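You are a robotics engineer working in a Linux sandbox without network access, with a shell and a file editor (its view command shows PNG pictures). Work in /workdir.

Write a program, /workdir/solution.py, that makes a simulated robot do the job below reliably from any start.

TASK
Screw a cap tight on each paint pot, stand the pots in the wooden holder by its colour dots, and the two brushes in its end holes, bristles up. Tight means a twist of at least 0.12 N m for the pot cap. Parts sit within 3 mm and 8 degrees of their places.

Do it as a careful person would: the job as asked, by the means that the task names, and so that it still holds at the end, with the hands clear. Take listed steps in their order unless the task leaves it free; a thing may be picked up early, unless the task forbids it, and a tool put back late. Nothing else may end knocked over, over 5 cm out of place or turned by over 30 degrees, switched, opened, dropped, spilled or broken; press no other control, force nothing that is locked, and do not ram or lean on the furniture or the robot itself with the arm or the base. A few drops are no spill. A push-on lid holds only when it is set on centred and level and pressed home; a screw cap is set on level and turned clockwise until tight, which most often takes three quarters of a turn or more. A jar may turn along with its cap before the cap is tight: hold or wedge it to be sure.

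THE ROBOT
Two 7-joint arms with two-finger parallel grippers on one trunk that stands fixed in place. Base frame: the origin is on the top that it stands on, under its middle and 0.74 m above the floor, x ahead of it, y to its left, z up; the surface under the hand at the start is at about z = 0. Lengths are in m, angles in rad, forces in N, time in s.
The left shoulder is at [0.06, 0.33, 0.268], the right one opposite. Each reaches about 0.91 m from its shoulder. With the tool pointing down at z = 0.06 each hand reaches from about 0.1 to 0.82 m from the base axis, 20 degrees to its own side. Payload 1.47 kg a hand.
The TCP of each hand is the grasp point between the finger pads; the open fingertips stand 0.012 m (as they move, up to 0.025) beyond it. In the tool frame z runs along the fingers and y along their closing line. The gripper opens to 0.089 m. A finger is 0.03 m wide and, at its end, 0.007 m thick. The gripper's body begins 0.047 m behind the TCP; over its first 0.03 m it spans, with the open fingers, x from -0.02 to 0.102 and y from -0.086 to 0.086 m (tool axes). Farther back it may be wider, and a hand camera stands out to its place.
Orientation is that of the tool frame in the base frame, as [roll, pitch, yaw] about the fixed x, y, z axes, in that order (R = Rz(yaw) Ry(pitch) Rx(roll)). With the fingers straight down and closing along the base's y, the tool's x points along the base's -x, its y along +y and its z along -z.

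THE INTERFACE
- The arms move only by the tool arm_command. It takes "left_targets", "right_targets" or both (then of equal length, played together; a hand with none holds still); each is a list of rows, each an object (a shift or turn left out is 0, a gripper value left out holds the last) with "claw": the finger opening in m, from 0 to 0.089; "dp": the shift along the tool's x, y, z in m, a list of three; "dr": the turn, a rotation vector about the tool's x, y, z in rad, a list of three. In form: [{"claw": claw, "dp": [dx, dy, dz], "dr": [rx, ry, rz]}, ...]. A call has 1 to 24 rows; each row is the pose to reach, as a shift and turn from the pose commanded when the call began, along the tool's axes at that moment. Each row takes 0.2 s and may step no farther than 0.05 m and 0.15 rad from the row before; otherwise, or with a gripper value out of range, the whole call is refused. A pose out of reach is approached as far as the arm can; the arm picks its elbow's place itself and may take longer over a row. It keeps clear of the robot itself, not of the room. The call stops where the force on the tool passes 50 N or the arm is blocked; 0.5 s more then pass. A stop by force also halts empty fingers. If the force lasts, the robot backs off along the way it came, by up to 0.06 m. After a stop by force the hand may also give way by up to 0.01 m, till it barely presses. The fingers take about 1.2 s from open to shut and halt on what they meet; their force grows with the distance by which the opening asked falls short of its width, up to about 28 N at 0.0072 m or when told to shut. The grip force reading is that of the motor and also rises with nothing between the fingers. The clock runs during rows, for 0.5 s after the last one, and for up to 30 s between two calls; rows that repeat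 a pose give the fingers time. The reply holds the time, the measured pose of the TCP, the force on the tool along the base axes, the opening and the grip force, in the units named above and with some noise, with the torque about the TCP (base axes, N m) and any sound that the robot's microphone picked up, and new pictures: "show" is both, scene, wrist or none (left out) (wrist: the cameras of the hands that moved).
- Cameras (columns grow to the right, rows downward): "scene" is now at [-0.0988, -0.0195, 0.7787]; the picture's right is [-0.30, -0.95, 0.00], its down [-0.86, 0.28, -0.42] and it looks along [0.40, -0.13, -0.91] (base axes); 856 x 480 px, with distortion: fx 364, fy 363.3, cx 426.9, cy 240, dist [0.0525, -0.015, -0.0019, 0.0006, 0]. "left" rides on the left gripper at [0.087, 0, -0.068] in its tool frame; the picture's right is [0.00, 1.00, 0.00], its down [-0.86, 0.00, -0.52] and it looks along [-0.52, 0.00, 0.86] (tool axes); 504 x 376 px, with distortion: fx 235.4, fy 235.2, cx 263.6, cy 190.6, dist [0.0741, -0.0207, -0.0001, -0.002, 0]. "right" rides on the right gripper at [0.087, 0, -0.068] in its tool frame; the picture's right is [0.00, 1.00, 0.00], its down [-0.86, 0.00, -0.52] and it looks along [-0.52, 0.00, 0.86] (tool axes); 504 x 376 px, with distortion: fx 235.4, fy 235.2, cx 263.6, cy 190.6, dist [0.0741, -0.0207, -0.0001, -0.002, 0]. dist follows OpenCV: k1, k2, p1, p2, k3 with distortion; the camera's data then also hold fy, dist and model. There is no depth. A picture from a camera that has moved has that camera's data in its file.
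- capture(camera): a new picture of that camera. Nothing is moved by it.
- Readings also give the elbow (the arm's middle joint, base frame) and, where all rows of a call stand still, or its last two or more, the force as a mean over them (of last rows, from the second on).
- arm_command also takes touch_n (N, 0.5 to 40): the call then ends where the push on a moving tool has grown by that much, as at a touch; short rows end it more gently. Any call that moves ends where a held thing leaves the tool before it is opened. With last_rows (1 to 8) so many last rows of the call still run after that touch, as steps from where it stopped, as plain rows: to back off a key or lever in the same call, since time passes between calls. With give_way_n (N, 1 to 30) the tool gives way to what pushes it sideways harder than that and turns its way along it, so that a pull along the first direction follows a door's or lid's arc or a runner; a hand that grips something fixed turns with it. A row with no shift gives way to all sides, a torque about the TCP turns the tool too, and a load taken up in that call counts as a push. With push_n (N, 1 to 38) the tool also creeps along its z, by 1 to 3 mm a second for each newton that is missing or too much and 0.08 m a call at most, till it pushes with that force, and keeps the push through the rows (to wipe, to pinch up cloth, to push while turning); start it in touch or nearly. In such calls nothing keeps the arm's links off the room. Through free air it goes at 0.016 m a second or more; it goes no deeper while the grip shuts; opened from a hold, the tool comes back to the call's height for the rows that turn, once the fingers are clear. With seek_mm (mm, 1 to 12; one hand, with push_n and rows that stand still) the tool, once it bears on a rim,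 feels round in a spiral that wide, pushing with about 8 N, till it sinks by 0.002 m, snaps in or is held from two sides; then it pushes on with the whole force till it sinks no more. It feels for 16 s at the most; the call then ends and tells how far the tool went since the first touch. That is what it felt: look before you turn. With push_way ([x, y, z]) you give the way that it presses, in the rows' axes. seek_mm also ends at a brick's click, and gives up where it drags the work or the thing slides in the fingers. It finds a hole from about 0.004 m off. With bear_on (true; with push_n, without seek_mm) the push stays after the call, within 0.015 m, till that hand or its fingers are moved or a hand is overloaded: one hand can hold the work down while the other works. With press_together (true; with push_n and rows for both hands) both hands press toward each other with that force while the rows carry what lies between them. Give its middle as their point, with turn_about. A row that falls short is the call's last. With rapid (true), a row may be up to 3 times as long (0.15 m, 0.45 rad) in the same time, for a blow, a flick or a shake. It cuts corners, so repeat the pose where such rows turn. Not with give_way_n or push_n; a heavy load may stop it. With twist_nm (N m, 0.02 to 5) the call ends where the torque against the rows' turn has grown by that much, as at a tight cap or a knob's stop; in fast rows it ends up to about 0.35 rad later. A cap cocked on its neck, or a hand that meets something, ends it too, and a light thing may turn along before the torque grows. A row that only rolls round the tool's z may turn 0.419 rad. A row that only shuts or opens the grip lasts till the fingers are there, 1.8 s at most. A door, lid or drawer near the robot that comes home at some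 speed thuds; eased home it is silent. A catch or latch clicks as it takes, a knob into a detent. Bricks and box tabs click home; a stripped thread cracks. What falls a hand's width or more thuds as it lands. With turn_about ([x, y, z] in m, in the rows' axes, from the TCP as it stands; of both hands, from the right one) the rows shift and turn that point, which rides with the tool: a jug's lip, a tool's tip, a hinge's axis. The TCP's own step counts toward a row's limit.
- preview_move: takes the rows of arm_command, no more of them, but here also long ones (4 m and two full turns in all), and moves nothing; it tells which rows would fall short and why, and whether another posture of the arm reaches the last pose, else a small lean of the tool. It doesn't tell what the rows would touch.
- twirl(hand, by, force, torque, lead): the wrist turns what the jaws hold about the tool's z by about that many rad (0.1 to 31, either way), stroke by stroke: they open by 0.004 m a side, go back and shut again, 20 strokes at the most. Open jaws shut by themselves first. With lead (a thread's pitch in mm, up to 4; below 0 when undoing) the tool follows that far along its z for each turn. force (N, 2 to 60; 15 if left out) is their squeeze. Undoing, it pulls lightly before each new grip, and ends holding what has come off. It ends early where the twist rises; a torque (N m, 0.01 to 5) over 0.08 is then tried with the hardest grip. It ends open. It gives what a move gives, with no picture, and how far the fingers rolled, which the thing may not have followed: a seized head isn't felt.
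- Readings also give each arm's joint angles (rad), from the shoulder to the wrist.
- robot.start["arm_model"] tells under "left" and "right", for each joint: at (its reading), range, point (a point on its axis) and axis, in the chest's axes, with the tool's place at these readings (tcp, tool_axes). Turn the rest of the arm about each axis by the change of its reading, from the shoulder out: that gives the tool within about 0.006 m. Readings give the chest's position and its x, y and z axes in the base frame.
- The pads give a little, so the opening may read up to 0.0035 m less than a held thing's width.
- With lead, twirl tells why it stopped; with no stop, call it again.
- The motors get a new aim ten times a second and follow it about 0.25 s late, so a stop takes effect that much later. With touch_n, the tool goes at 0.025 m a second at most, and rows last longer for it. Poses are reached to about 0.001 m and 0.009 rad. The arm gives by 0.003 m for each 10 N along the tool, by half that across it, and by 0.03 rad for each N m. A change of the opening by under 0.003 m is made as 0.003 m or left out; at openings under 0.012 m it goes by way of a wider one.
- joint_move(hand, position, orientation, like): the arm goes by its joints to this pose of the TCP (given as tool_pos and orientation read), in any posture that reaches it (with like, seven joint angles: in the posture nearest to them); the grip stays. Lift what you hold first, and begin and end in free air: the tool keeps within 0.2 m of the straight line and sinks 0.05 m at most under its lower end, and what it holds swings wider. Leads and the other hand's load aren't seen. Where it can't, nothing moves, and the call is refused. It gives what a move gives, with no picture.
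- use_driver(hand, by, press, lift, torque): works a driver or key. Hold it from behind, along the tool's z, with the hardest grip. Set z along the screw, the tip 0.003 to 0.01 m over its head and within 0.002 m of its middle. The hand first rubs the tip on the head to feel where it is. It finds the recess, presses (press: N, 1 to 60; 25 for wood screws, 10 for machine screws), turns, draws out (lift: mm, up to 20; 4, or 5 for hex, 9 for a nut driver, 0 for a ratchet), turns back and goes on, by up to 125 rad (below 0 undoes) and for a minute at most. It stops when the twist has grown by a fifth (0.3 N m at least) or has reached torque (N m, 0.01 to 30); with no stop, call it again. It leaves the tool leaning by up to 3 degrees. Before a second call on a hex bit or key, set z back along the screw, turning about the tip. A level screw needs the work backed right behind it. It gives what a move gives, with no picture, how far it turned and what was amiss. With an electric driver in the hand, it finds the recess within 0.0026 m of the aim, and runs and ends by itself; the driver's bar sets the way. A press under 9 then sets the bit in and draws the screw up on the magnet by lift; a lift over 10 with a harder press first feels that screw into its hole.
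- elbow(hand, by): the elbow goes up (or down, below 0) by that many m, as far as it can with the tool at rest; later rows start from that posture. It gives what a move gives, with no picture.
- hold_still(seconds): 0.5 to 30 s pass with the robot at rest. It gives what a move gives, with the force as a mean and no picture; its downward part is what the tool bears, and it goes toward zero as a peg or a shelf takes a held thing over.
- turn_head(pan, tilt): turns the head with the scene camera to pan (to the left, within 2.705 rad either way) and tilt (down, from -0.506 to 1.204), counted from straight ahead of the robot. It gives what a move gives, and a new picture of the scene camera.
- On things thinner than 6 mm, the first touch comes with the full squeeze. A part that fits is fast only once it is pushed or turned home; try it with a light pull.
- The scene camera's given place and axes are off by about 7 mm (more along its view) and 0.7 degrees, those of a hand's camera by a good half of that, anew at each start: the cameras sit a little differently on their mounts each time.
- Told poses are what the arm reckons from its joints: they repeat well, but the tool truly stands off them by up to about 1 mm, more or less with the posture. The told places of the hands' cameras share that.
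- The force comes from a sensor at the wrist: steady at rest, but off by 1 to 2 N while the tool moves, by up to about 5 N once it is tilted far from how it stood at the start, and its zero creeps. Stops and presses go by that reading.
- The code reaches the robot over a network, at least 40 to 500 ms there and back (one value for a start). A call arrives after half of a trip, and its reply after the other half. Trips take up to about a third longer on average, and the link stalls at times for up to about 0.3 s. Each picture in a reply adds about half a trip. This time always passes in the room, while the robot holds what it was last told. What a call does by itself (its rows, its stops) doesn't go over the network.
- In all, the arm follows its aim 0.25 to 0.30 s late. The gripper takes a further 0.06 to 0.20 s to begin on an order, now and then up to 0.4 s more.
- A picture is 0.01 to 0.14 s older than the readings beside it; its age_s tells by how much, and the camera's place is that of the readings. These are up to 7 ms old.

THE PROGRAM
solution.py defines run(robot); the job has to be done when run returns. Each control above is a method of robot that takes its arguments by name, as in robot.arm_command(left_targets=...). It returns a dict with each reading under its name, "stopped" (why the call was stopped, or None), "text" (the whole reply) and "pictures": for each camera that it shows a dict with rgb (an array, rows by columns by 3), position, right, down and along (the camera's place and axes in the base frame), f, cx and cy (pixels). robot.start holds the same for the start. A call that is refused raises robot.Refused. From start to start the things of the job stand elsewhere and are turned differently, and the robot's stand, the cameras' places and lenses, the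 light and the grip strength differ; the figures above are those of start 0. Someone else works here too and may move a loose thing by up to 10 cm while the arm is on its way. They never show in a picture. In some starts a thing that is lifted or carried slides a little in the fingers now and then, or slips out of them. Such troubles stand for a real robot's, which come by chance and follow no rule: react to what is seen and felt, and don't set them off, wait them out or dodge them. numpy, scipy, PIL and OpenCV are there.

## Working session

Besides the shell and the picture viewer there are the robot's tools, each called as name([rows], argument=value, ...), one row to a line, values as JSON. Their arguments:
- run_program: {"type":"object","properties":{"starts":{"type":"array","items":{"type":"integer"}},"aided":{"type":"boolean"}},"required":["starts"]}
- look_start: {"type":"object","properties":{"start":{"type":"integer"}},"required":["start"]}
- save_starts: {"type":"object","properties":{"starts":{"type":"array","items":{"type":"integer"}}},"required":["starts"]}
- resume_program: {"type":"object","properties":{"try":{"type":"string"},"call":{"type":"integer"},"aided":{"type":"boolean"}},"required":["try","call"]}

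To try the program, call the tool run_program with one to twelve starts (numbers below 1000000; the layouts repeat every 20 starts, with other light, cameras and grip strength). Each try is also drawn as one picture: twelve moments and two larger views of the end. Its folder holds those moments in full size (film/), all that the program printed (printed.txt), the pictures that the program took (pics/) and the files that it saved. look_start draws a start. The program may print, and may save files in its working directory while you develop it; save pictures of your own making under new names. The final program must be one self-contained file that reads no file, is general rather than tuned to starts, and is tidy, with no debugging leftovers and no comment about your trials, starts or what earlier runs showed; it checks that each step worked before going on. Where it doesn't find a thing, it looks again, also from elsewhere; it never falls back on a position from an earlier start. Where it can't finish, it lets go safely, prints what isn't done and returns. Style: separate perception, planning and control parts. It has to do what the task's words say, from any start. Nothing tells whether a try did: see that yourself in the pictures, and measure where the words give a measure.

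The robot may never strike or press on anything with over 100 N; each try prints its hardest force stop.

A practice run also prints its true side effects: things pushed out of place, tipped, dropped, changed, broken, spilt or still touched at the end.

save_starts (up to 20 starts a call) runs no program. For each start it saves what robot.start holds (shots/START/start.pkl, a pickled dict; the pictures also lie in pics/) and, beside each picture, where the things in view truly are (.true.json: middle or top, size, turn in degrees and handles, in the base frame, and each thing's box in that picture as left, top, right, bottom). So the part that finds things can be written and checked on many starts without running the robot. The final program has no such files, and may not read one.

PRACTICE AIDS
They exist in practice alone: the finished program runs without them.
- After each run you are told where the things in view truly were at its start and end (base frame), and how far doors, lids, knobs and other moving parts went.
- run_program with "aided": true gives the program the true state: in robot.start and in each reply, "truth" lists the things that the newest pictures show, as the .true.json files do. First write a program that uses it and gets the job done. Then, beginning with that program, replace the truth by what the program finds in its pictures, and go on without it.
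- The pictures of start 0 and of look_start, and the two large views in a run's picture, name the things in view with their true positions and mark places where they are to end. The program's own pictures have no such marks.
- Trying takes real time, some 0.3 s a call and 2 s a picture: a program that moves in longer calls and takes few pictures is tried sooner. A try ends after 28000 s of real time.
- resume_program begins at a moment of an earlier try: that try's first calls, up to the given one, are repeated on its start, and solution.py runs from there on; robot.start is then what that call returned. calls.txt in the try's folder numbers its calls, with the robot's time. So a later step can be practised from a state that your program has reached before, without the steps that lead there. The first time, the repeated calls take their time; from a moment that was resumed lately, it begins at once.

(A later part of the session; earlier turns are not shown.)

```bash
cd /workdir && ls && diff -rq src src_bak10 && echo same && wc -l src/*.py && cat src/g_plan.py
```

```text
__pycache__
_all.py
body.pkl
build.py
ch1.py
ch2.py
ch3.py
dbg.py
dev2.py
devlib.py
dump.py
dump.txt
e1.py
e2.py
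e3.py
e4.py
e5.py
e6.py
ed.py
geo.py
kin.py
lint.py
m.png
mont.py
mounts.pkl
o1.txt
o2.txt
p_drift.py
p_drop.py
p_flip.py
p_prev.py
p_resume.py
p_ret.py
p_stop.py
p_survey.py
per.py
pics
rp.py
rq.py
runs
shots
solution.py
src
src_bak1
src_bak10
src_bak2
src_bak3
src_bak4
src_bak5
src_bak6
src_bak7
src_bak8
src_bak9
start0
t_1.py
t_a.py
t_all.py
t_b.py
t_body.py
t_body2.py
t_br.py
t_brush.py
t_cal.py
t_col.py
t_dbg.py
t_dbg2.py
t_dim.py
t_dim2.py
t_fall.py
t_fix.py
t_flip.py
t_flip2.py
t_gs.py
t_gv.py
t_h.py
t_hol.py
t_hold.py
t_ik.py
t_ins.py
t_ins2.py
t_keep.py
t_keep2.py
t_keep3.py
t_keep4.py
t_keep5.py
t_m1.py
t_m2.py
t_m3.py
t_marg.py
t_mer.py
t_plan.py
t_post.py
t_prof.py
t_pt.py
t_q1.py
t_q2.py
t_q3.py
t_rp.py
t_s1.py
t_s2.py
t_s3.py
t_sph.py
t_st.py
t_stats.py
t_sv.py
t_sw.py
t_tk.py
t_tk2.py
t_x.py
tidy1.py
truth20.pkl
view
same
   204 src/a_base.py
   243 src/b_view.py
   148 src/c_shape.py
   148 src/d_holder.py
   402 src/e_world.py
   125 src/f_chain.py
   354 src/g_plan.py
   163 src/h_arm.py
   369 src/i_work.py
   103 src/j_job.py
  2259 total


@dataclass(frozen=True)
class Hold:
    """A way to take a thing; the angles are in degrees."""
    lean: float              # between the hand and the thing's axis
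    along: float = 0.0       # how far along that axis from the usual place
    roll: float = 0.0        # of the hand about itself: at a right angle, the fingers take the thing by its ends


def holds_on(shape):
    """The usual holds on a thing, then lists of spare ones that only serve to get it out of a corner."""
    if shape is BRUSH:
        places = (-0.05, -0.035, -0.018, 0.0, 0.018, 0.035)
        return [Hold(65), Hold(75)], [Hold(lean, along) for lean in (55, 75, 90, 105, 125) for along in places]
    on_head = (150, 165, 180, -130, -120)
    return ([Hold(lean) for lean in (0, 15, -15, 30, -30, 40, -40, 50, 60, 70, 80, *on_head)],
            [Hold(lean) for lean in (65, 75, 85, 90, 100, 110, 120, 135)],
            [Hold(90, -shape.held.mean(), roll) for roll in (90, -90)])


@dataclass(eq=False)
class Reach:
    """A tool pose that one arm can take."""
    side: str
    tool: Pose
    joints: np.ndarray
    cost: float
    opening: float
    detour: float = 0.0      # the cost of getting there from the arm's present posture
    sweep: float = 0.0       # how far the hand can turn clockwise from there


def cheapest(reaches, what):
    best = min(reaches, key=lambda reach: reach.cost + reach.detour, default=None)
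    if best is None or not np.isfinite(best.cost):
        raise Setback(f"there is no way to {what}")
    return best


def can(plan, *arguments):
    """Whether a plan can be made."""
    try:
        plan(*arguments)
    except Setback:
        return False
    return True


def raised(pose, height):
    """The pose, lifted to a height if it is lower."""
    return pose.shifted(max(0.0, height - pose.pos[2]) * UP)


def drawn_back(tool, height):
    """The tool pose, raised to a height: along its own axis, but at 45 degrees if that is flatter."""
    way = at_height(-tool.z / max(-tool.z[2], norm(tool.z[:2])), 1.0)
    return tool.shifted(max(0.0, height - tool.pos[2]) * way)


def filled_in(postures):
    """Close-set postures along a path on which the joints turn evenly from one posture to the next."""
    legs = zip(postures, postures[1:])
    return np.concatenate([np.linspace(a, b, 2 + int(np.abs(b - a).sum() / 0.06)) for a, b in legs])


class Planner:
    """Chooses hands, grasps and paths. It reads the world and the arms' readings, and moves nothing."""

    def __init__(self, start, world, arms):
        self.world, self.arms = world, arms
        self.chains = {side: Chain(start, side) for side in arms}
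        self.failed = []         # reaches that were tried in vain
        self.engaged = None      # the side whose hand already stands over the thing to be taken
        self.parks = {}
        self.choose_parks()

    def choose_parks(self):
        """Where each hand waits: ahead of its shoulder and, once the mat is known, well beside that."""
        for side, chain in self.chains.items():
            beside = OUTWARD[side] * (self.world.mat.pose.pos[1] - chain.shoulder[1]) + 0.46 if self.world.mat else 0.0
            place = chain.shoulder + 0.28 * X + OUTWARD[side] * np.clip(beside, 0.06, 0.24) * Y
            tool = Pose(at_height(place, 0.25), hand_axes(0.0))
            self.parks[side] = Reach(side, tool, chain.posture([tool])[0][0], 0.0, WIDE_OPEN)

    # ----- clearances

    def gaps(self, side, joints, on_tool, other_joints, without=()):
        """For each posture: the least gap to the ground, and the least gap to anything else."""
        centres, radii = self.chains[side].spheres(joints, on_tool)
        world, other = self.world, self.chains[OTHER[side]]
        if world.mat is None:
            return np.full((2, len(joints)), 1.0)
        gap = np.full(centres.shape[:2], 1.0)
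        for solid in world.solids(without) + world.rests + HEAD_POST + other.column:
            gap = np.minimum(gap, solid.distance(centres))
        x, y, z = np.moveaxis(world.mat.pose.local(centres), -1, 0)
        beside = MAT_SIZE[1] / 2 + WALL_BESIDE_MAT
        gap = np.minimum.reduce([gap, MAT_SIZE[0] / 2 - x, y + beside, np.maximum(beside - y, z - 0.15)])
        (others,), other_radii = other.spheres(other_joints[None], np.r_[HAND_BODY, FINGERS_BULK])
        other_radii[-len(FOREARM) - len(UPPER_ARM):] += ARMS_APART
        for centre, radius in zip(others, other_radii):
            gap = np.minimum(gap, np.linalg.norm(centres - centre, axis=-1) - radius)
        hand = slice(len(on_tool))
        for solid in self.chains[side].column:
            gap[:, hand] = np.minimum(gap[:, hand], solid.distance(centres[:, hand]))
        for index in range(-len(UPPER_ARM), 0):
            to_link = np.linalg.norm(centres[:, hand] - centres[:, [index]], axis=-1) - radii[index]
            gap[:, hand] = np.minimum(gap[:, hand], to_link)
        return (world.ground_gap(centres) - radii).min(1), (gap - radii).min(1)

    def appraise(self, side, tools, opening, without=()):
        """A Reach for each tool pose, which is entered from above; the other arm is taken to be parked."""
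        chain, hand = self.chains[side], hand_spheres(opening)
        joints, cost = chain.posture(tools)
        for share in (0.0, 0.2, 0.55, 1.0):
            live = np.flatnonzero(np.isfinite(cost))
            if len(live):
                poses = [drawn_back(tools[i], tools[i].pos[2] + share * (JUMP_HEIGHT - tools[i].pos[2])) for i in live]
                above, reached = chain.solve(poses, joints[live])
                ground, gap = self.gaps(side, above, hand, self.parks[OTHER[side]].joints, without)
                free = reached & np.isfinite(chain.strain(above)) & (ground > 0.001) & (gap > 0.001)
                cost[live] += np.where(free, 0.7 * ramp(gap, 0.012, 0.0) ** 2, np.inf)
        for old in self.failed:
            pos, axes = stacked(tools)
            near = (old.side == side) * (np.linalg.norm(pos - old.tool.pos, axis=1) < 0.03)
            cost += 0.8 * near * ramp(np.sum(axes * old.tool.axes, (1, 2)), 2.2, 3.0)
        detours = 0.03 * np.abs(joints - self.arms[side].joints).sum(1) + (self.engaged == OTHER[side])
        return [Reach(side, tool, angles, price + (math.pi - tool.tilt), opening, detour)
                for tool, angles, price, detour in zip(tools, joints, cost, detours)]

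    # ----- taking and placing

    def grasps(self, thing, hold, deepest):
        """Tool poses, with their costs, that take a thing by a hold, at most so far behind the fingertips."""
        shape, fixed = thing.shape, [self.world.holder.solid, *self.world.rests]
        frame = Pose.along(thing.pose.pos + (shape.held.mean() + hold.along) * thing.pose.z, thing.pose.z)
        hand = hand_axes(0.0, math.radians(hold.lean)) @ turn(math.radians(hold.roll) * UP)
        width = shape.span(hand[2])
        tip = fingertip(width)
        contacts = np.array([(x, 0.0, tip - depth) for x in (0.0, 0.008, -0.008, 0.011, -0.011, 0.014, -0.014)
                             for depth in (0.009, 0.007, 0.0045, 0.003, 0.0015) if depth <= deepest])
        tips = np.array([(x, side * (width / 2 + out), tip) for side in (1, -1) for out in (0.0, 0.013)
                         for x in np.linspace(-1, 1, 7) * FINGER_HALF_WIDTH])
        band = contacts[:, None] + np.arange(*(shape.held - shape.held.mean()), 0.0005)[:, None] * hand[2]
        on_pad = 0.0005 * np.sum((band[..., 2] < tip) & (np.abs(band[..., 0]) < 0.0135), 1)
        weakness = 2 * ramp(on_pad, 0.013, 0.0) + 40 * np.abs(contacts[:, 0]) + 10 * (contacts[:, 2] - tip + 0.009)
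        for azimuth in np.radians(range(0, 360, 15)):
            axes = frame.axes @ turn(azimuth * UP) @ hand
            if axes[2, 2] > -math.cos(math.radians(80 if shape is BRUSH else 68)) or abs(axes[2, 1]) > 0.55:
                continue
            origins = frame.pos - contacts @ axes.T
            points = origins[:, None] + tips @ axes.T
            gap = np.min([self.world.ground_gap(points)] + [solid.distance(points) for solid in fixed], (0, 2))
            if shape is not BRUSH and abs(hold.lean) < 90:        # it is to be stood on its foot with this grip
                gap = np.minimum(gap, ((points - thing.foot) @ thing.pose.z).min(1))
            costs = np.where((gap > 0.0015) & (on_pad > 0.004), weakness, np.inf)
            if np.isfinite(costs.min()):
                yield Pose(origins[costs.argmin()], axes), costs.min()

    def placings(self, side, shape, grip, seat):
        """Reaches that put a thing, held so, on a seat."""
        target = seat.pose_for(shape).shifted(0.002 * UP * (seat.depth == 0))
        tools = [target.turned(spin * target.z) @ grip.inverse() for spin in np.radians(range(0, 360, 15))]
        without = [seat.host] if isinstance(seat.host, Thing) else []
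        return self.appraise(side, tools, shape.span(grip.z) + 0.012, without)

    def delivery(self, side, seat):
        """The best Reach at a seat to which the arm can bring its load, and the tool pose a little above it."""
        load = self.arms[side].load
        reaches = self.placings(side, load.thing.shape, load.grip, seat)
        for reach in sorted(reaches, key=lambda reach: reach.cost + reach.detour)[:6]:
            above = reach.tool.shifted((seat.depth + 0.022) * UP)
            if np.isfinite(reach.cost) and can(self.route, reach, above):
                return reach, above
        raise Setback(f"there is no way to set down the {load.thing}")

    def transfer(self, thing, seat):
        """The best Reach to take a thing with, so that the same hand can put it on a seat.

        A close fit needs a cap or pot that was measured standing level, and a hand whose camera sees past it.
        """
        holds, *spares = holds_on(thing.shape)
        if seat.depth and thing.shape is not BRUSH:
            holds = [hold for hold in holds if abs(hold.lean) <= 15 and thing.pose.tilt < 0.1]
        choices = self._transfers(thing, seat, holds, cramped=False)
        if not any(choice.cost < 1.0 for choice in choices):
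            choices += self._transfers(thing, seat, holds, cramped=True)
        for holds in () if seat.depth else spares:
            choices = choices or self._transfers(thing, seat, holds, cramped=True)
        return cheapest(choices, f"move the {thing}")

    def _transfers(self, thing, seat, holds, cramped):
        """Reaches that take a thing by one of these holds; their costs include putting it on the seat."""
        spare, deepest, price = (0.009, 0.003, 0.4) if cramped else (0.018, 0.009, 0.0)
        grasps, choices = [(hold, *grasp) for hold in holds for grasp in self.grasps(thing, hold, deepest)], []
        tools = [tool for _, tool, _ in grasps]
        for side in self.arms if tools else ():
            picks = self.appraise(side, tools, thing.shape.span(thing.pose.z @ tools[0].axes) + spare, [thing])
            places = {}
            for (hold, tool, weakness), pick in zip(grasps, picks):
                pick.cost += weakness + price
                if pick.cost < min((choice.cost + choice.detour for choice in choices), default=np.inf):
                    if hold not in places:
                        places[hold] = self.placings(side, thing.shape, tool.inverse() @ thing.pose, seat)
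                    pick.cost += min(place.cost + 0.08 * abs(place.joints[6] - pick.joints[6])
                                     for place in places[hold])
                    choices += [pick] if np.isfinite(pick.cost) else []
        return choices

    def free_seats(self, shape, axis=UP):
        """A few places on the mat with room round them, handiest first."""
        mat = self.world.mat
        middles = mat.pose.place(
            level_grid((0.035 - MAT_SIZE[0] / 2, mat.leaflet_foot - 0.03), (-0.24, 0.24), 0.0, 0.01).reshape(-1, 3))
        middles[:, 2] += shape.reach_down(axis)
        points = middles + np.linspace(-0.5, 0.5, 7)[:, None, None] * shape.length * axis
        room = np.min([solid.distance(points).min(0) for solid in self.world.solids() + self.world.rests], 0)
        awkward = sum(np.abs(np.hypot(*(middles - chain.shoulder).T[:2]) - 0.42) for chain in self.chains.values())
        merit = np.where(room > shape.radius + 0.012, np.minimum(room, 0.06) - 0.1 * awkward, -np.inf)
        for _ in range(4):
            best = middles[merit.argmax()]
            if np.isfinite(merit.max()):
                yield Seat(mat, mat.pose.local(best - shape.length / 2 * axis), axis=tuple(axis))
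            merit[np.linalg.norm(middles - best, axis=1) < 0.06] = -np.inf

    def seats_in_reach(self, thing, axes):
        """Free seats, with one of these axes, to which a thing can be taken."""
        return (seat for axis in axes for seat in self.free_seats(thing.shape, axis) if can(self.transfer, thing, seat))

    def handy_seats(self, thing):
        """Free seats at which a thing ends as it is best taken: a brush lying, a pot upright, a cap flat."""
        if thing.shape is BRUSH:
            return self.seats_in_reach(thing, (X, Y, -Y))
        if thing.shape is CAP:        # let go of aslant, a cap falls flat by itself
            return self.seats_in_reach(thing, [UP, *unit(UP + 0.55 * spokes(6))])
        return self.seats_in_reach(thing, [UP])

    def relay(self, thing):
        """A free seat to take a thing to. One that has fallen over may need several moves to be righted."""
        def ready(seat):
            return any(self.handy_seats(Thing(thing.name, seat.pose_for(thing.shape), thing.stage)))

        on_side = filter(ready, self.seats_in_reach(thing, spokes(8)))
        if thing.pose.tilt > 2.4:
            seats = itertools.chain(on_side, self.seats_in_reach(thing, [-UP]))
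        elif thing.pose.tilt > 1.0:
            easiest = sorted(self.handy_seats(thing), key=lambda seat: self.transfer(thing, seat).cost)
            seats = itertools.chain(easiest, on_side)
        else:
            seats = self.handy_seats(thing)
        for seat in seats:
            return seat
        raise Setback(f"there is no way to move the {thing}")

    def clearing(self, thing):
        """What to move next in order to shift a thing, and where to: itself, or a neighbour that hems it in."""
        with suppress(Setback):
            return thing, self.relay(thing)
        emptier = copy.copy(self)
        emptier.world = copy.copy(self.world)
        for other in sorted(self.world.things, key=lambda other: apart(other.pose.pos, thing.pose.pos))[1:5]:
            if other.stage in (None, Stage.OPEN, Stage.SCREWED):
                emptier.world.things = [kept for kept in emptier.world.things if kept is not other]
                if can(emptier.relay, thing):
                    return other, self.relay(other)
        raise Setback(f"there is no way to move the {thing}")

    # ----- screwing

    def windings(self, side, pos, without, longest):
        """Reaches from which a hand, fingers down round a cap at `pos`, can turn clockwise."""
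        step = math.radians(10)
        ring = self.appraise(side, [Pose(pos, hand_axes(-step * i)) for i in range(36)], CAP.width + 0.008, without)
        for first, start in enumerate(ring):
            worst = start.cost
            for count in range(1, int(longest / step) + 1):
                last, now = ring[(first + count - 1) % 36], ring[(first + count) % 36]
                worst = max(worst, now.cost)
                if not np.isfinite(worst) or max(abs(now.joints[6]), abs(last.joints[6])) > WRIST_ROLL:
                    break
                cost = worst + 0.2 * start.cost + longest / (count * step)
                yield Reach(side, start.tool, start.joints, cost, start.opening, start.detour, count * step)

    def screwing(self, pot):
        """The best Reach to screw down the cap of a standing pot from."""
        shape = POTS[pot.name, pot.stage or Stage.CAPPED]
        pos = pot.foot + (shape.length / 2 + shape.held[0] - 0.002 + fingertip(CAP.width)) * UP
        return cheapest([reach for side in self.arms for reach in self.windings(side, pos, [pot], 3.3)],
                        f"turn the cap of the {pot}")

    def vise(self, side, pot, grip):
        """Where one hand holds a pot by its cap, in the air, so that the other can take its body from the side."""
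        for height in (0.16, 0.19, 0.22):
            foot = np.array([0.27, 0.05 * OUTWARD[side], height])
            if np.isfinite(self.steadying(OTHER[side], foot, 0.0).cost):
                pos = foot + (grip.pos[2] + pot.shape.length / 2) * UP
                return cheapest(self.windings(side, pos, [], 1.6), f"hold up the {pot}")
        raise Setback(f"there is no room to tighten the {pot}")

    def steadying(self, side, foot, back):
        """The Reach that takes a pot's body from the side, below the other hand's fingers, or stands `back` from it."""
        axes = hand_axes(OUTWARD[side] * math.pi / 2, math.radians(-80))
        tool = Pose(foot + 0.010 * UP - (0.012 + back) * axes[:, 2], axes)
        return self.appraise(side, [tool], VISE_OPENING)[0]

    # ----- looking and travelling

    def viewpoint(self, side, point, azimuth):
        """The Reach, fingers down over a point, with the camera near an azimuth; None if there is none."""
        offsets = (0.0, 0.3, -0.3, 0.6, -0.6)
        reaches = self.appraise(side, [Pose(point, hand_axes(azimuth + offset)) for offset in offsets], WIDE_OPEN)
        return next((reach for reach in reaches if reach.cost < 1.5), None)

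    def route(self, reach, goal):
        """A clear path that rises, swings over, and comes down to a goal near a Reach.

        Returns the postures of the swing, between which the joints turn evenly, and whether the change
        of posture is so big that it is to be made by the joints.
        """
        side = reach.side
        arm, chain = self.arms[side], self.chains[side]
        far = np.abs(arm.joints - reach.joints).max() > 0.7
        by_joints = (far and not arm.load) or angle_between(arm.tool.z, goal.z) > 0.8
        lowest = JUMP_HEIGHT if by_joints else (SAFE_HEIGHT + arm.hang()) * (apart(arm.tool.pos, goal.pos) > 0.03)
        on_tool = hand_spheres(arm.opening)
        if arm.load:
            on_tool = np.r_[on_tool, load_spheres(arm.load.thing.shape, arm.load.grip)]

        def gaps(postures):
            return np.minimum(*self.gaps(side, filled_in(postures), on_tool, self.arms[OTHER[side]].joints))

        start, end = chain.solve([arm.tool, goal], [arm.joints, reach.joints])[0]
        heights = [lowest] + [height for height in np.arange(0.11, 0.33, 0.035) if height > lowest]
        trials = []
        for detour, height in itertools.product((None, 0 * X, -0.05 * X, 0.05 * X), heights):
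            ends = [drawn_back(arm.tool, height), drawn_back(goal, height)]
            (first,), up = chain.solve(ends[:1], [arm.joints], free_elbow=True)
            (last,), over = chain.solve(ends[1:], [end])
            stops, midway = [first, last], True
            if detour is not None:
                middle = Pose((ends[0].pos + ends[1].pos) / 2 + detour, chain.poses([(first + last) / 2])[0].axes)
                (via,), midway = chain.solve([middle], [(first + last) / 2])
                stops.insert(1, via)
            if up and over and midway:
                rise, across, descent = (gaps(leg) for leg in ([start, first], stops, [last, end]))
                if rise.min() > min(0.002, rise[0]) - 0.001 and descent.min() > 0.0:
                    if across.min() > 0.012:
                        return stops, by_joints
                    trials.append((across.min(), stops))
        widest = max((gap for gap, _ in trials), default=0.0)
        if widest < 0.0005:
            raise Setback("there is no clear path")
        return next(stops for gap, stops in trials if gap > widest - 0.002), by_joints
```

```bash
cd /workdir && cat src/j_job.py && cat src/f_chain.py && cat t_m1.py && cat t_marg.py
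```

```text
class Job:
    """Works through the task's steps in their order, and starts from a fresh survey after any setback."""

    TRIES = 6                # for one step
    PATIENCE = 24            # setbacks in all

    def __init__(self, robot):
        self.worker = Worker(robot)
        self.world = self.worker.world
        self.tight = set()       # paints whose cap was felt to be tight
        self.tries = Counter()

    def run(self):
        troubled = False
        for _ in range(self.PATIENCE):
            step = "look at the kit"
            try:
                if troubled:
                    self.worker.recover()
                troubled = False
                self.worker.survey()
                self.tight &= {pot.name for pot in self.world.things if pot.stage}
                if self.next_step() is None:
                    break
                while (todo := self.next_step()) is not None:
                    step, action = todo
                    self.tries[step] += 1
                    print(step)
                    action()
            except Exception as setback:        # whatever went wrong, the hands must end empty and clear
                print(f"setback while trying to {step}: {setback}")
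                troubled = True
        self.finish()

    def steps(self):
        """What is left to do, in order, as (name, action); the action is None while a thing for it is missing."""
        world = self.world
        pots = {paint: next(iter(world.named(paint)), None) for paint in world.holder.paints}
        for cap in world.named("cap"):
            if cap not in world.handy_caps():
                yield "lay a fallen or cocked cap flat", partial(self.lay_flat, cap)
        for paint, pot in pots.items():
            if not pot or pot.stage == Stage.OPEN:
                yield f"cap the {paint} pot", pot and world.handy_caps() and partial(self.cap, pot)
            if paint not in self.tight:
                yield f"tighten the {paint} pot", pot and pot.stage and partial(self.tighten, pot)
        for (paint, pot), socket in zip(pots.items(), SOCKETS):
            seat = Seat.in_holder(world.holder, socket)
            if not (pot and seat.holds(pot)):
                ready = pot and paint in self.tight
                yield f"stand the {paint} pot in the holder", ready and partial(self.stand, pot, seat)
        seats = [Seat.in_holder(world.holder, hole) for hole in END_HOLES]
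        loose = [brush for brush in world.named("brush") if not any(seat.holds(brush) for seat in seats)]
        for end, seat in zip(("first", "second"), seats):
            if not any(seat.holds(brush) for brush in world.named("brush")):
                brush = min(loose, key=lambda brush: norm(brush.pose.pos - seat.pose_for(BRUSH).pos), default=None)
                yield f"stand a brush in the {end} end hole", brush and partial(self.stand, brush, seat)

    def next_step(self):
        return next(((name, action) for name, action in self.steps() if action and self.tries[name] < self.TRIES), None)

    def make_ready(self, pot):
        """Moves a pot that does not stand where a hand can turn its cap."""
        for _ in range(5):
            if pot.pose.tilt > 0.15 or (pot.stage != Stage.CAPPED and not can(self.worker.planner.screwing, pot)):
                self.worker.set_aside(pot)

    def lay_flat(self, cap):
        self.worker.set_aside(cap)
        self.worker.survey()

    def cap(self, pot):
        self.make_ready(pot)
        caps = self.world.handy_caps()
        pots = [other for other in self.world.things if other.stage == Stage.OPEN]
        distances = np.array([[norm(cap.pose.pos - other.pose.pos) for cap in caps] for other in pots])
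        pairs = dict(zip(*linear_sum_assignment(distances ** 2)))
        cap = caps[pairs.get(pots.index(pot), distances[pots.index(pot)].argmin())]
        self.worker.move_thing(cap, Seat.on_pot(pot))
        self.world.things.remove(cap)
        pot.restage(Stage.CAPPED)

    def tighten(self, pot):
        self.make_ready(pot)
        self.worker.screw_tight(pot)
        self.tight.add(pot.name)

    def stand(self, thing, seat):
        self.worker.move_thing(thing, seat)

    def finish(self):
        try:
            self.worker.recover()
        except Setback as setback:
            print(f"the hands could not be parked: {setback}")
        left = [name for name, _ in self.steps()] if self.world.holder else ["the whole job"]
        print("not done: " + "; ".join(left) if left else "all done")


def run(robot):
    Job(robot).run()


# ======================================================================================
# Planning
# ======================================================================================

OUTWARD = {"left": 1, "right": -1}
OTHER = {"left": "right", "right": "left"}
# The part of each joint's range that plans use, and the zone at its ends that they shun.
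JOINT_LOW = np.array([-2.8, -1.3, -2.8, 0.9, -2.8, -0.6, -2.95])
JOINT_HIGH = np.array([2.8, 1.5, 2.8, 3.06, 2.8, 2.8, 2.95])
JOINT_SHUN = np.array([0.5, 0.4, 0.5, 0.4, 0.5, 0.8, 0.7])
WRIST_ROLL = 2.7            # how far the last joint may go in a stroke of screwing
VISE_OPENING = 0.06         # of the fingers round a pot that is held in the air
ARMS_APART = 0.02           # the robot itself keeps its arms about this much farther apart than the spheres below
SAFE_HEIGHT = 0.075         # whatever is this high clears any pot
JUMP_HEIGHT = 0.17          # moves by the joints begin and end at least this high
HEAD_POST = [Solid(level_pose(0, 0, 0.04), (0.057, 0.057, 0.045), cylinder=True),
             Solid(level_pose(-0.03, 0, 0.098), (0.11, 0.032, 0.018)),
             Solid(level_pose(0, 0, 0.45), (0.045, 0.045, 0.35), cylinder=True)]
WALL_BESIDE_MAT = 0.33      # on the right there is a wall, on the left a neighbour's low things
HAND_BODY = np.array([(0.0, y, -0.072, 0.03) for y in (-0.058, -0.03, 0.0, 0.03, 0.058)]
                     + [(0.05, 0.0, -0.08, 0.033), (0.085, 0.0, -0.078, 0.033)]
                     + [(x, y, -0.083, 0.006) for x, y, _ in 0.05 * spokes(12)]
                     + [(0.0, 0.0, z, 0.055) for z in (-0.11, -0.15, -0.2, -0.25)])
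FOREARM = np.array([(share, 0.06) for share in (0.0, 0.25, 0.5, 0.75, 1.0)])      # share of its length, radius
UPPER_ARM = np.array([(0.0, 0.035, 0.075), (0.2, 0.06, 0.05), (0.4, 0.06, 0.05)]         # share, offset inward, radius
                     + [(share, 0.0, 0.055) for share in (0.45, 0.7, 0.95)])
FINGERS_BULK = np.array([(0.0, y, z, 0.025) for y in (-0.035, 0.035) for z in (-0.03, 0.0)])


def hand_spheres(opening):
    """The hand as spheres (x, y, z, radius) in the tool's frame; the fingers are points."""
    fingers = [(x, side * (opening / 2 + out), fingertip(opening) - behind, 0.0)
               for side in (1, -1) for behind in (0.0, 0.012, 0.024, 0.04, 0.06)
               for out in (0.0, finger_thickness(behind)) for x in np.linspace(-1, 1, 5) * FINGER_HALF_WIDTH]
    return np.r_[fingers, HAND_BODY]


def load_spheres(shape, grip):
    heights = np.linspace(-0.5, 0.5, 2 + int(shape.length / 0.02)) * shape.length
    points = (heights[:, None, None] * UP + shape.radius * spokes(10)).reshape(-1, 3)
    return np.c_[grip.place(points), np.zeros(len(points))]


class Chain:
    """The kinematics of one arm; all methods work on many postures at once."""

    def __init__(self, start, side):
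        model = start["arm_model"][side]
        chest = Pose(np.array(start["chest position"]), np.array(start["chest axes"]).T)
        self.zero = np.array(model["at"])
        self.pivots = chest.place(np.array(model["point"]))
        self.spindles = unit(np.array(model["axis"]) @ chest.axes.T)
        self.tool = chest @ Pose(np.array(model["tcp"]), np.array(model["tool_axes"]).T)
        self.shoulder = self.pivots[0]
        self.inward = -OUTWARD[side]
        self.column = [Solid(level_pose(*at_height(self.shoulder + ahead * X, half[2])), half, cylinder=True)
                       for ahead, half in ((0.007, (0.075, 0.075, 0.05)), (0.0, (0.06, 0.06, 0.165)))]

    def forward(self, joints):
        """The tool's positions and axes, and a point on and the direction of each joint's axis."""
        shift, spin = np.zeros((len(joints), 3)), np.tile(np.eye(3), (len(joints), 1, 1))
        pivots, spindles = [], []
        for pivot, spindle, angles in zip(self.pivots, self.spindles, (joints - self.zero).T):
            pivots.append(spin @ pivot + shift)
            spindles.append(spin @ spindle)
            spin = spin @ Rotation.from_rotvec(np.outer(angles, spindle)).as_matrix()
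            shift = pivots[-1] - spin @ pivot
        return spin @ self.tool.pos + shift, spin @ self.tool.axes, np.stack(pivots, 1), np.stack(spindles, 1)

    def poses(self, joints):
        return [Pose(*pose) for pose in zip(*self.forward(np.array(joints))[:2])]

    def solve(self, tools, seeds, free_elbow=False):
        """The joint angles near the seeds for these tool poses, and which of them were reached."""
        pos, axes = stacked(tools)
        joints = np.array(seeds, float)
        for _ in range(30):
            at, facing, pivots, spindles = self.forward(joints)
            miss = np.c_[pos - at, 0.15 * np.cross(facing, axes, axis=1).sum(2)]
            reached = (np.linalg.norm(miss, axis=1) < 1e-4) & (np.sum(facing * axes, (1, 2)) > 2)
            if reached.all():
                break
            rates = np.concatenate([np.cross(spindles, at[:, None] - pivots), 0.3 * spindles], 2)
            rates[:, 2] *= free_elbow
            damped = rates.transpose(0, 2, 1) @ rates + 1e-4 * np.eye(6)
            step = (rates @ np.linalg.solve(damped, miss[..., None]))[..., 0]
            joints += step / np.maximum(np.abs(step).max(1, keepdims=True) / 0.4, 1)
        return joints, reached

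    def posture(self, tools):
        """For each tool pose the easiest posture with the elbow up, and its strain (infinite if there is none)."""
        pos, axes = stacked(tools)
        wrist = pos - 0.25 * axes[:, :, 2] - self.shoulder
        trials = []
        for forearm_roll in (0.0, 1.7, -1.7) if np.min(-axes[:, 2, 2]) < 0.8 else (0.0,):
            seeds = np.tile([0.0, 0.0, 0.0, 2.3, forearm_roll, 1.0, 0.0], (len(tools), 1))
            seeds[:, 0] = self.spindles[0, 2] * np.arctan2(wrist[:, 1], wrist[:, 0])
            _, facing, _, spindles = self.forward(seeds)
            sine = np.einsum("nij,ni->n", np.cross(facing[:, :, :2], axes[:, :, :2], axis=1), spindles[:, 6])
            seeds[:, 6] = np.arctan2(sine, np.sum(facing[:, :, :2] * axes[:, :, :2], (1, 2)))
            joints, reached = self.solve(tools, seeds)
            joints = wrap(joints)
            trials.append((joints, np.where(reached, self.strain(joints), np.inf)))
        joints, strain = (np.array(part) for part in zip(*trials))
        best = strain.argmin(0), range(len(tools))
        return joints[best], strain[best]

    @staticmethod
    def strain(joints):
        margin = np.minimum(joints - JOINT_LOW, JOINT_HIGH - joints)
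        stretch = np.maximum(joints[..., 1], 0.0)
        strain = np.sum(ramp(margin, JOINT_SHUN, 0.0) ** 2, -1) + 0.05 * np.abs(joints[..., 4]) + 0.8 * stretch ** 2
        return np.where(margin.min(-1) > 0, strain, np.inf)

    def spheres(self, joints, on_tool):
        """Centres and radii of spheres that cover the hand, the forearm and, last, the upper arm."""
        pos, axes, pivots, spindles = self.forward(joints)
        shoulder, elbow, wrist = pivots[:, 1], pivots[:, 3], pivots[:, 5]
        links = ([wrist + share * (elbow - wrist) for share, _ in FOREARM]
                 + [shoulder + share * (pivots[:, 2] - shoulder) + offset * self.inward * spindles[:, 1]
                    for share, offset, _ in UPPER_ARM])
        centres = np.concatenate([pos[:, None] + on_tool[:, :3] @ axes.transpose(0, 2, 1), np.stack(links, 1)], 1)
        return centres, np.r_[on_tool[:, 3], FOREARM[:, -1], UPPER_ARM[:, -1]]
from rp import *
from t_plan import FA,desc
from t_dbg import who
np.set_printoptions(precision=2,suppress=True,linewidth=200)
R=Run('034_start427'); S=[r for r in R.rec if r['what']=='take_stock']
r=[x for x in S if x['n']==391][0]; w=R.world(r['world'])
st=pickle.load(open('shots/7/start.pkl','rb'))
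arms={s:FA(np.zeros(7),None) for s in OUTWARD}; P=Planner(st,w,arms)
for s in arms: arms[s].joints=P.parks[s].joints; arms[s].tool=P.parks[s].tool
cap=min(w.named('cap'),key=lambda c:c.pose.pos[0]); p0=cap.pose
if __name__=='__main__':
  for d in (0,0.001,0.002,0.003):
    cap.pose=p0.shifted(d*unit(np.array([-0.076,-0.06,0]))); print('shift',d)
    for k,holds in enumerate(holds_on(CAP)):
      G=[(h,*g) for h in holds for g in P.grasps(cap,h,0.003)]
      if not G: continue
      for side in ['left']:
        ch=P.chains[side]; op=CAP.span(cap.pose.z@G[0][1].axes)+0.009; q,c=ch.posture([g[1] for g in G]); A=P.appraise(side,[g[1] for g in G],op,[cap])
        gr,gap=P.gaps(side,q,hand_spheres(op),P.parks[OTHER[side]].joints,[cap])
        for _,i in sorted([(-min(gr[i],gap[i]),i) for i in range(len(G)) if np.isfinite(c[i])])[:2]: print('  ',k,G[i][0].lean,'w%.1f'%G[i][2],desc(A[i]),'gr %.1f'%(gr[i]*1e3),who(P,side,q[i],hand_spheres(op),P.parks['right'].joints,[cap]),(G[i][1].inverse()@cap.pose).pos*1e3)
from t_plan import *
from multiprocessing import Pool
def job(n):
    w,P,arms=setup(n); rng=np.random.default_rng(n); out=[]
    for cap in w.named('cap'):
        if cap.pose.pos[0]>0.2: continue
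        p0=cap.pose; res=[]
        for k in range(6):
            cap.pose=p0.shifted(rng.normal(size=3)*[.0012,.0012,.0003]).turned(rng.normal(size=3)*0.025*(p0.tilt>0.1)); cap.pose=Pose.along(cap.pose.pos,cap.pose.z)
            pot=min((t for t in w.things if t.stage==Stage.OPEN),key=lambda t:apart(t.pose.pos,p0.pos))
            if can(P.transfer,cap,Seat.on_pot(pot)): res.append('d'); continue
            try: it,seat=P.clearing(cap); res.append('N' if it is not cap else 'r' if seat.axis[2]>0.99 else 'A')
            except Setback: res.append('X')
        cap.pose=p0
        if set(res)&set('NAX'): out.append('L%d %s t%.0f %s'%(n,(p0.pos*1e3).round(),np.degrees(p0.tilt),''.join(res)))
    return out
if __name__=='__main__':
    with Pool(2) as p: print('\n'.join(sum(p.map(job,range(20),1),[])))
```

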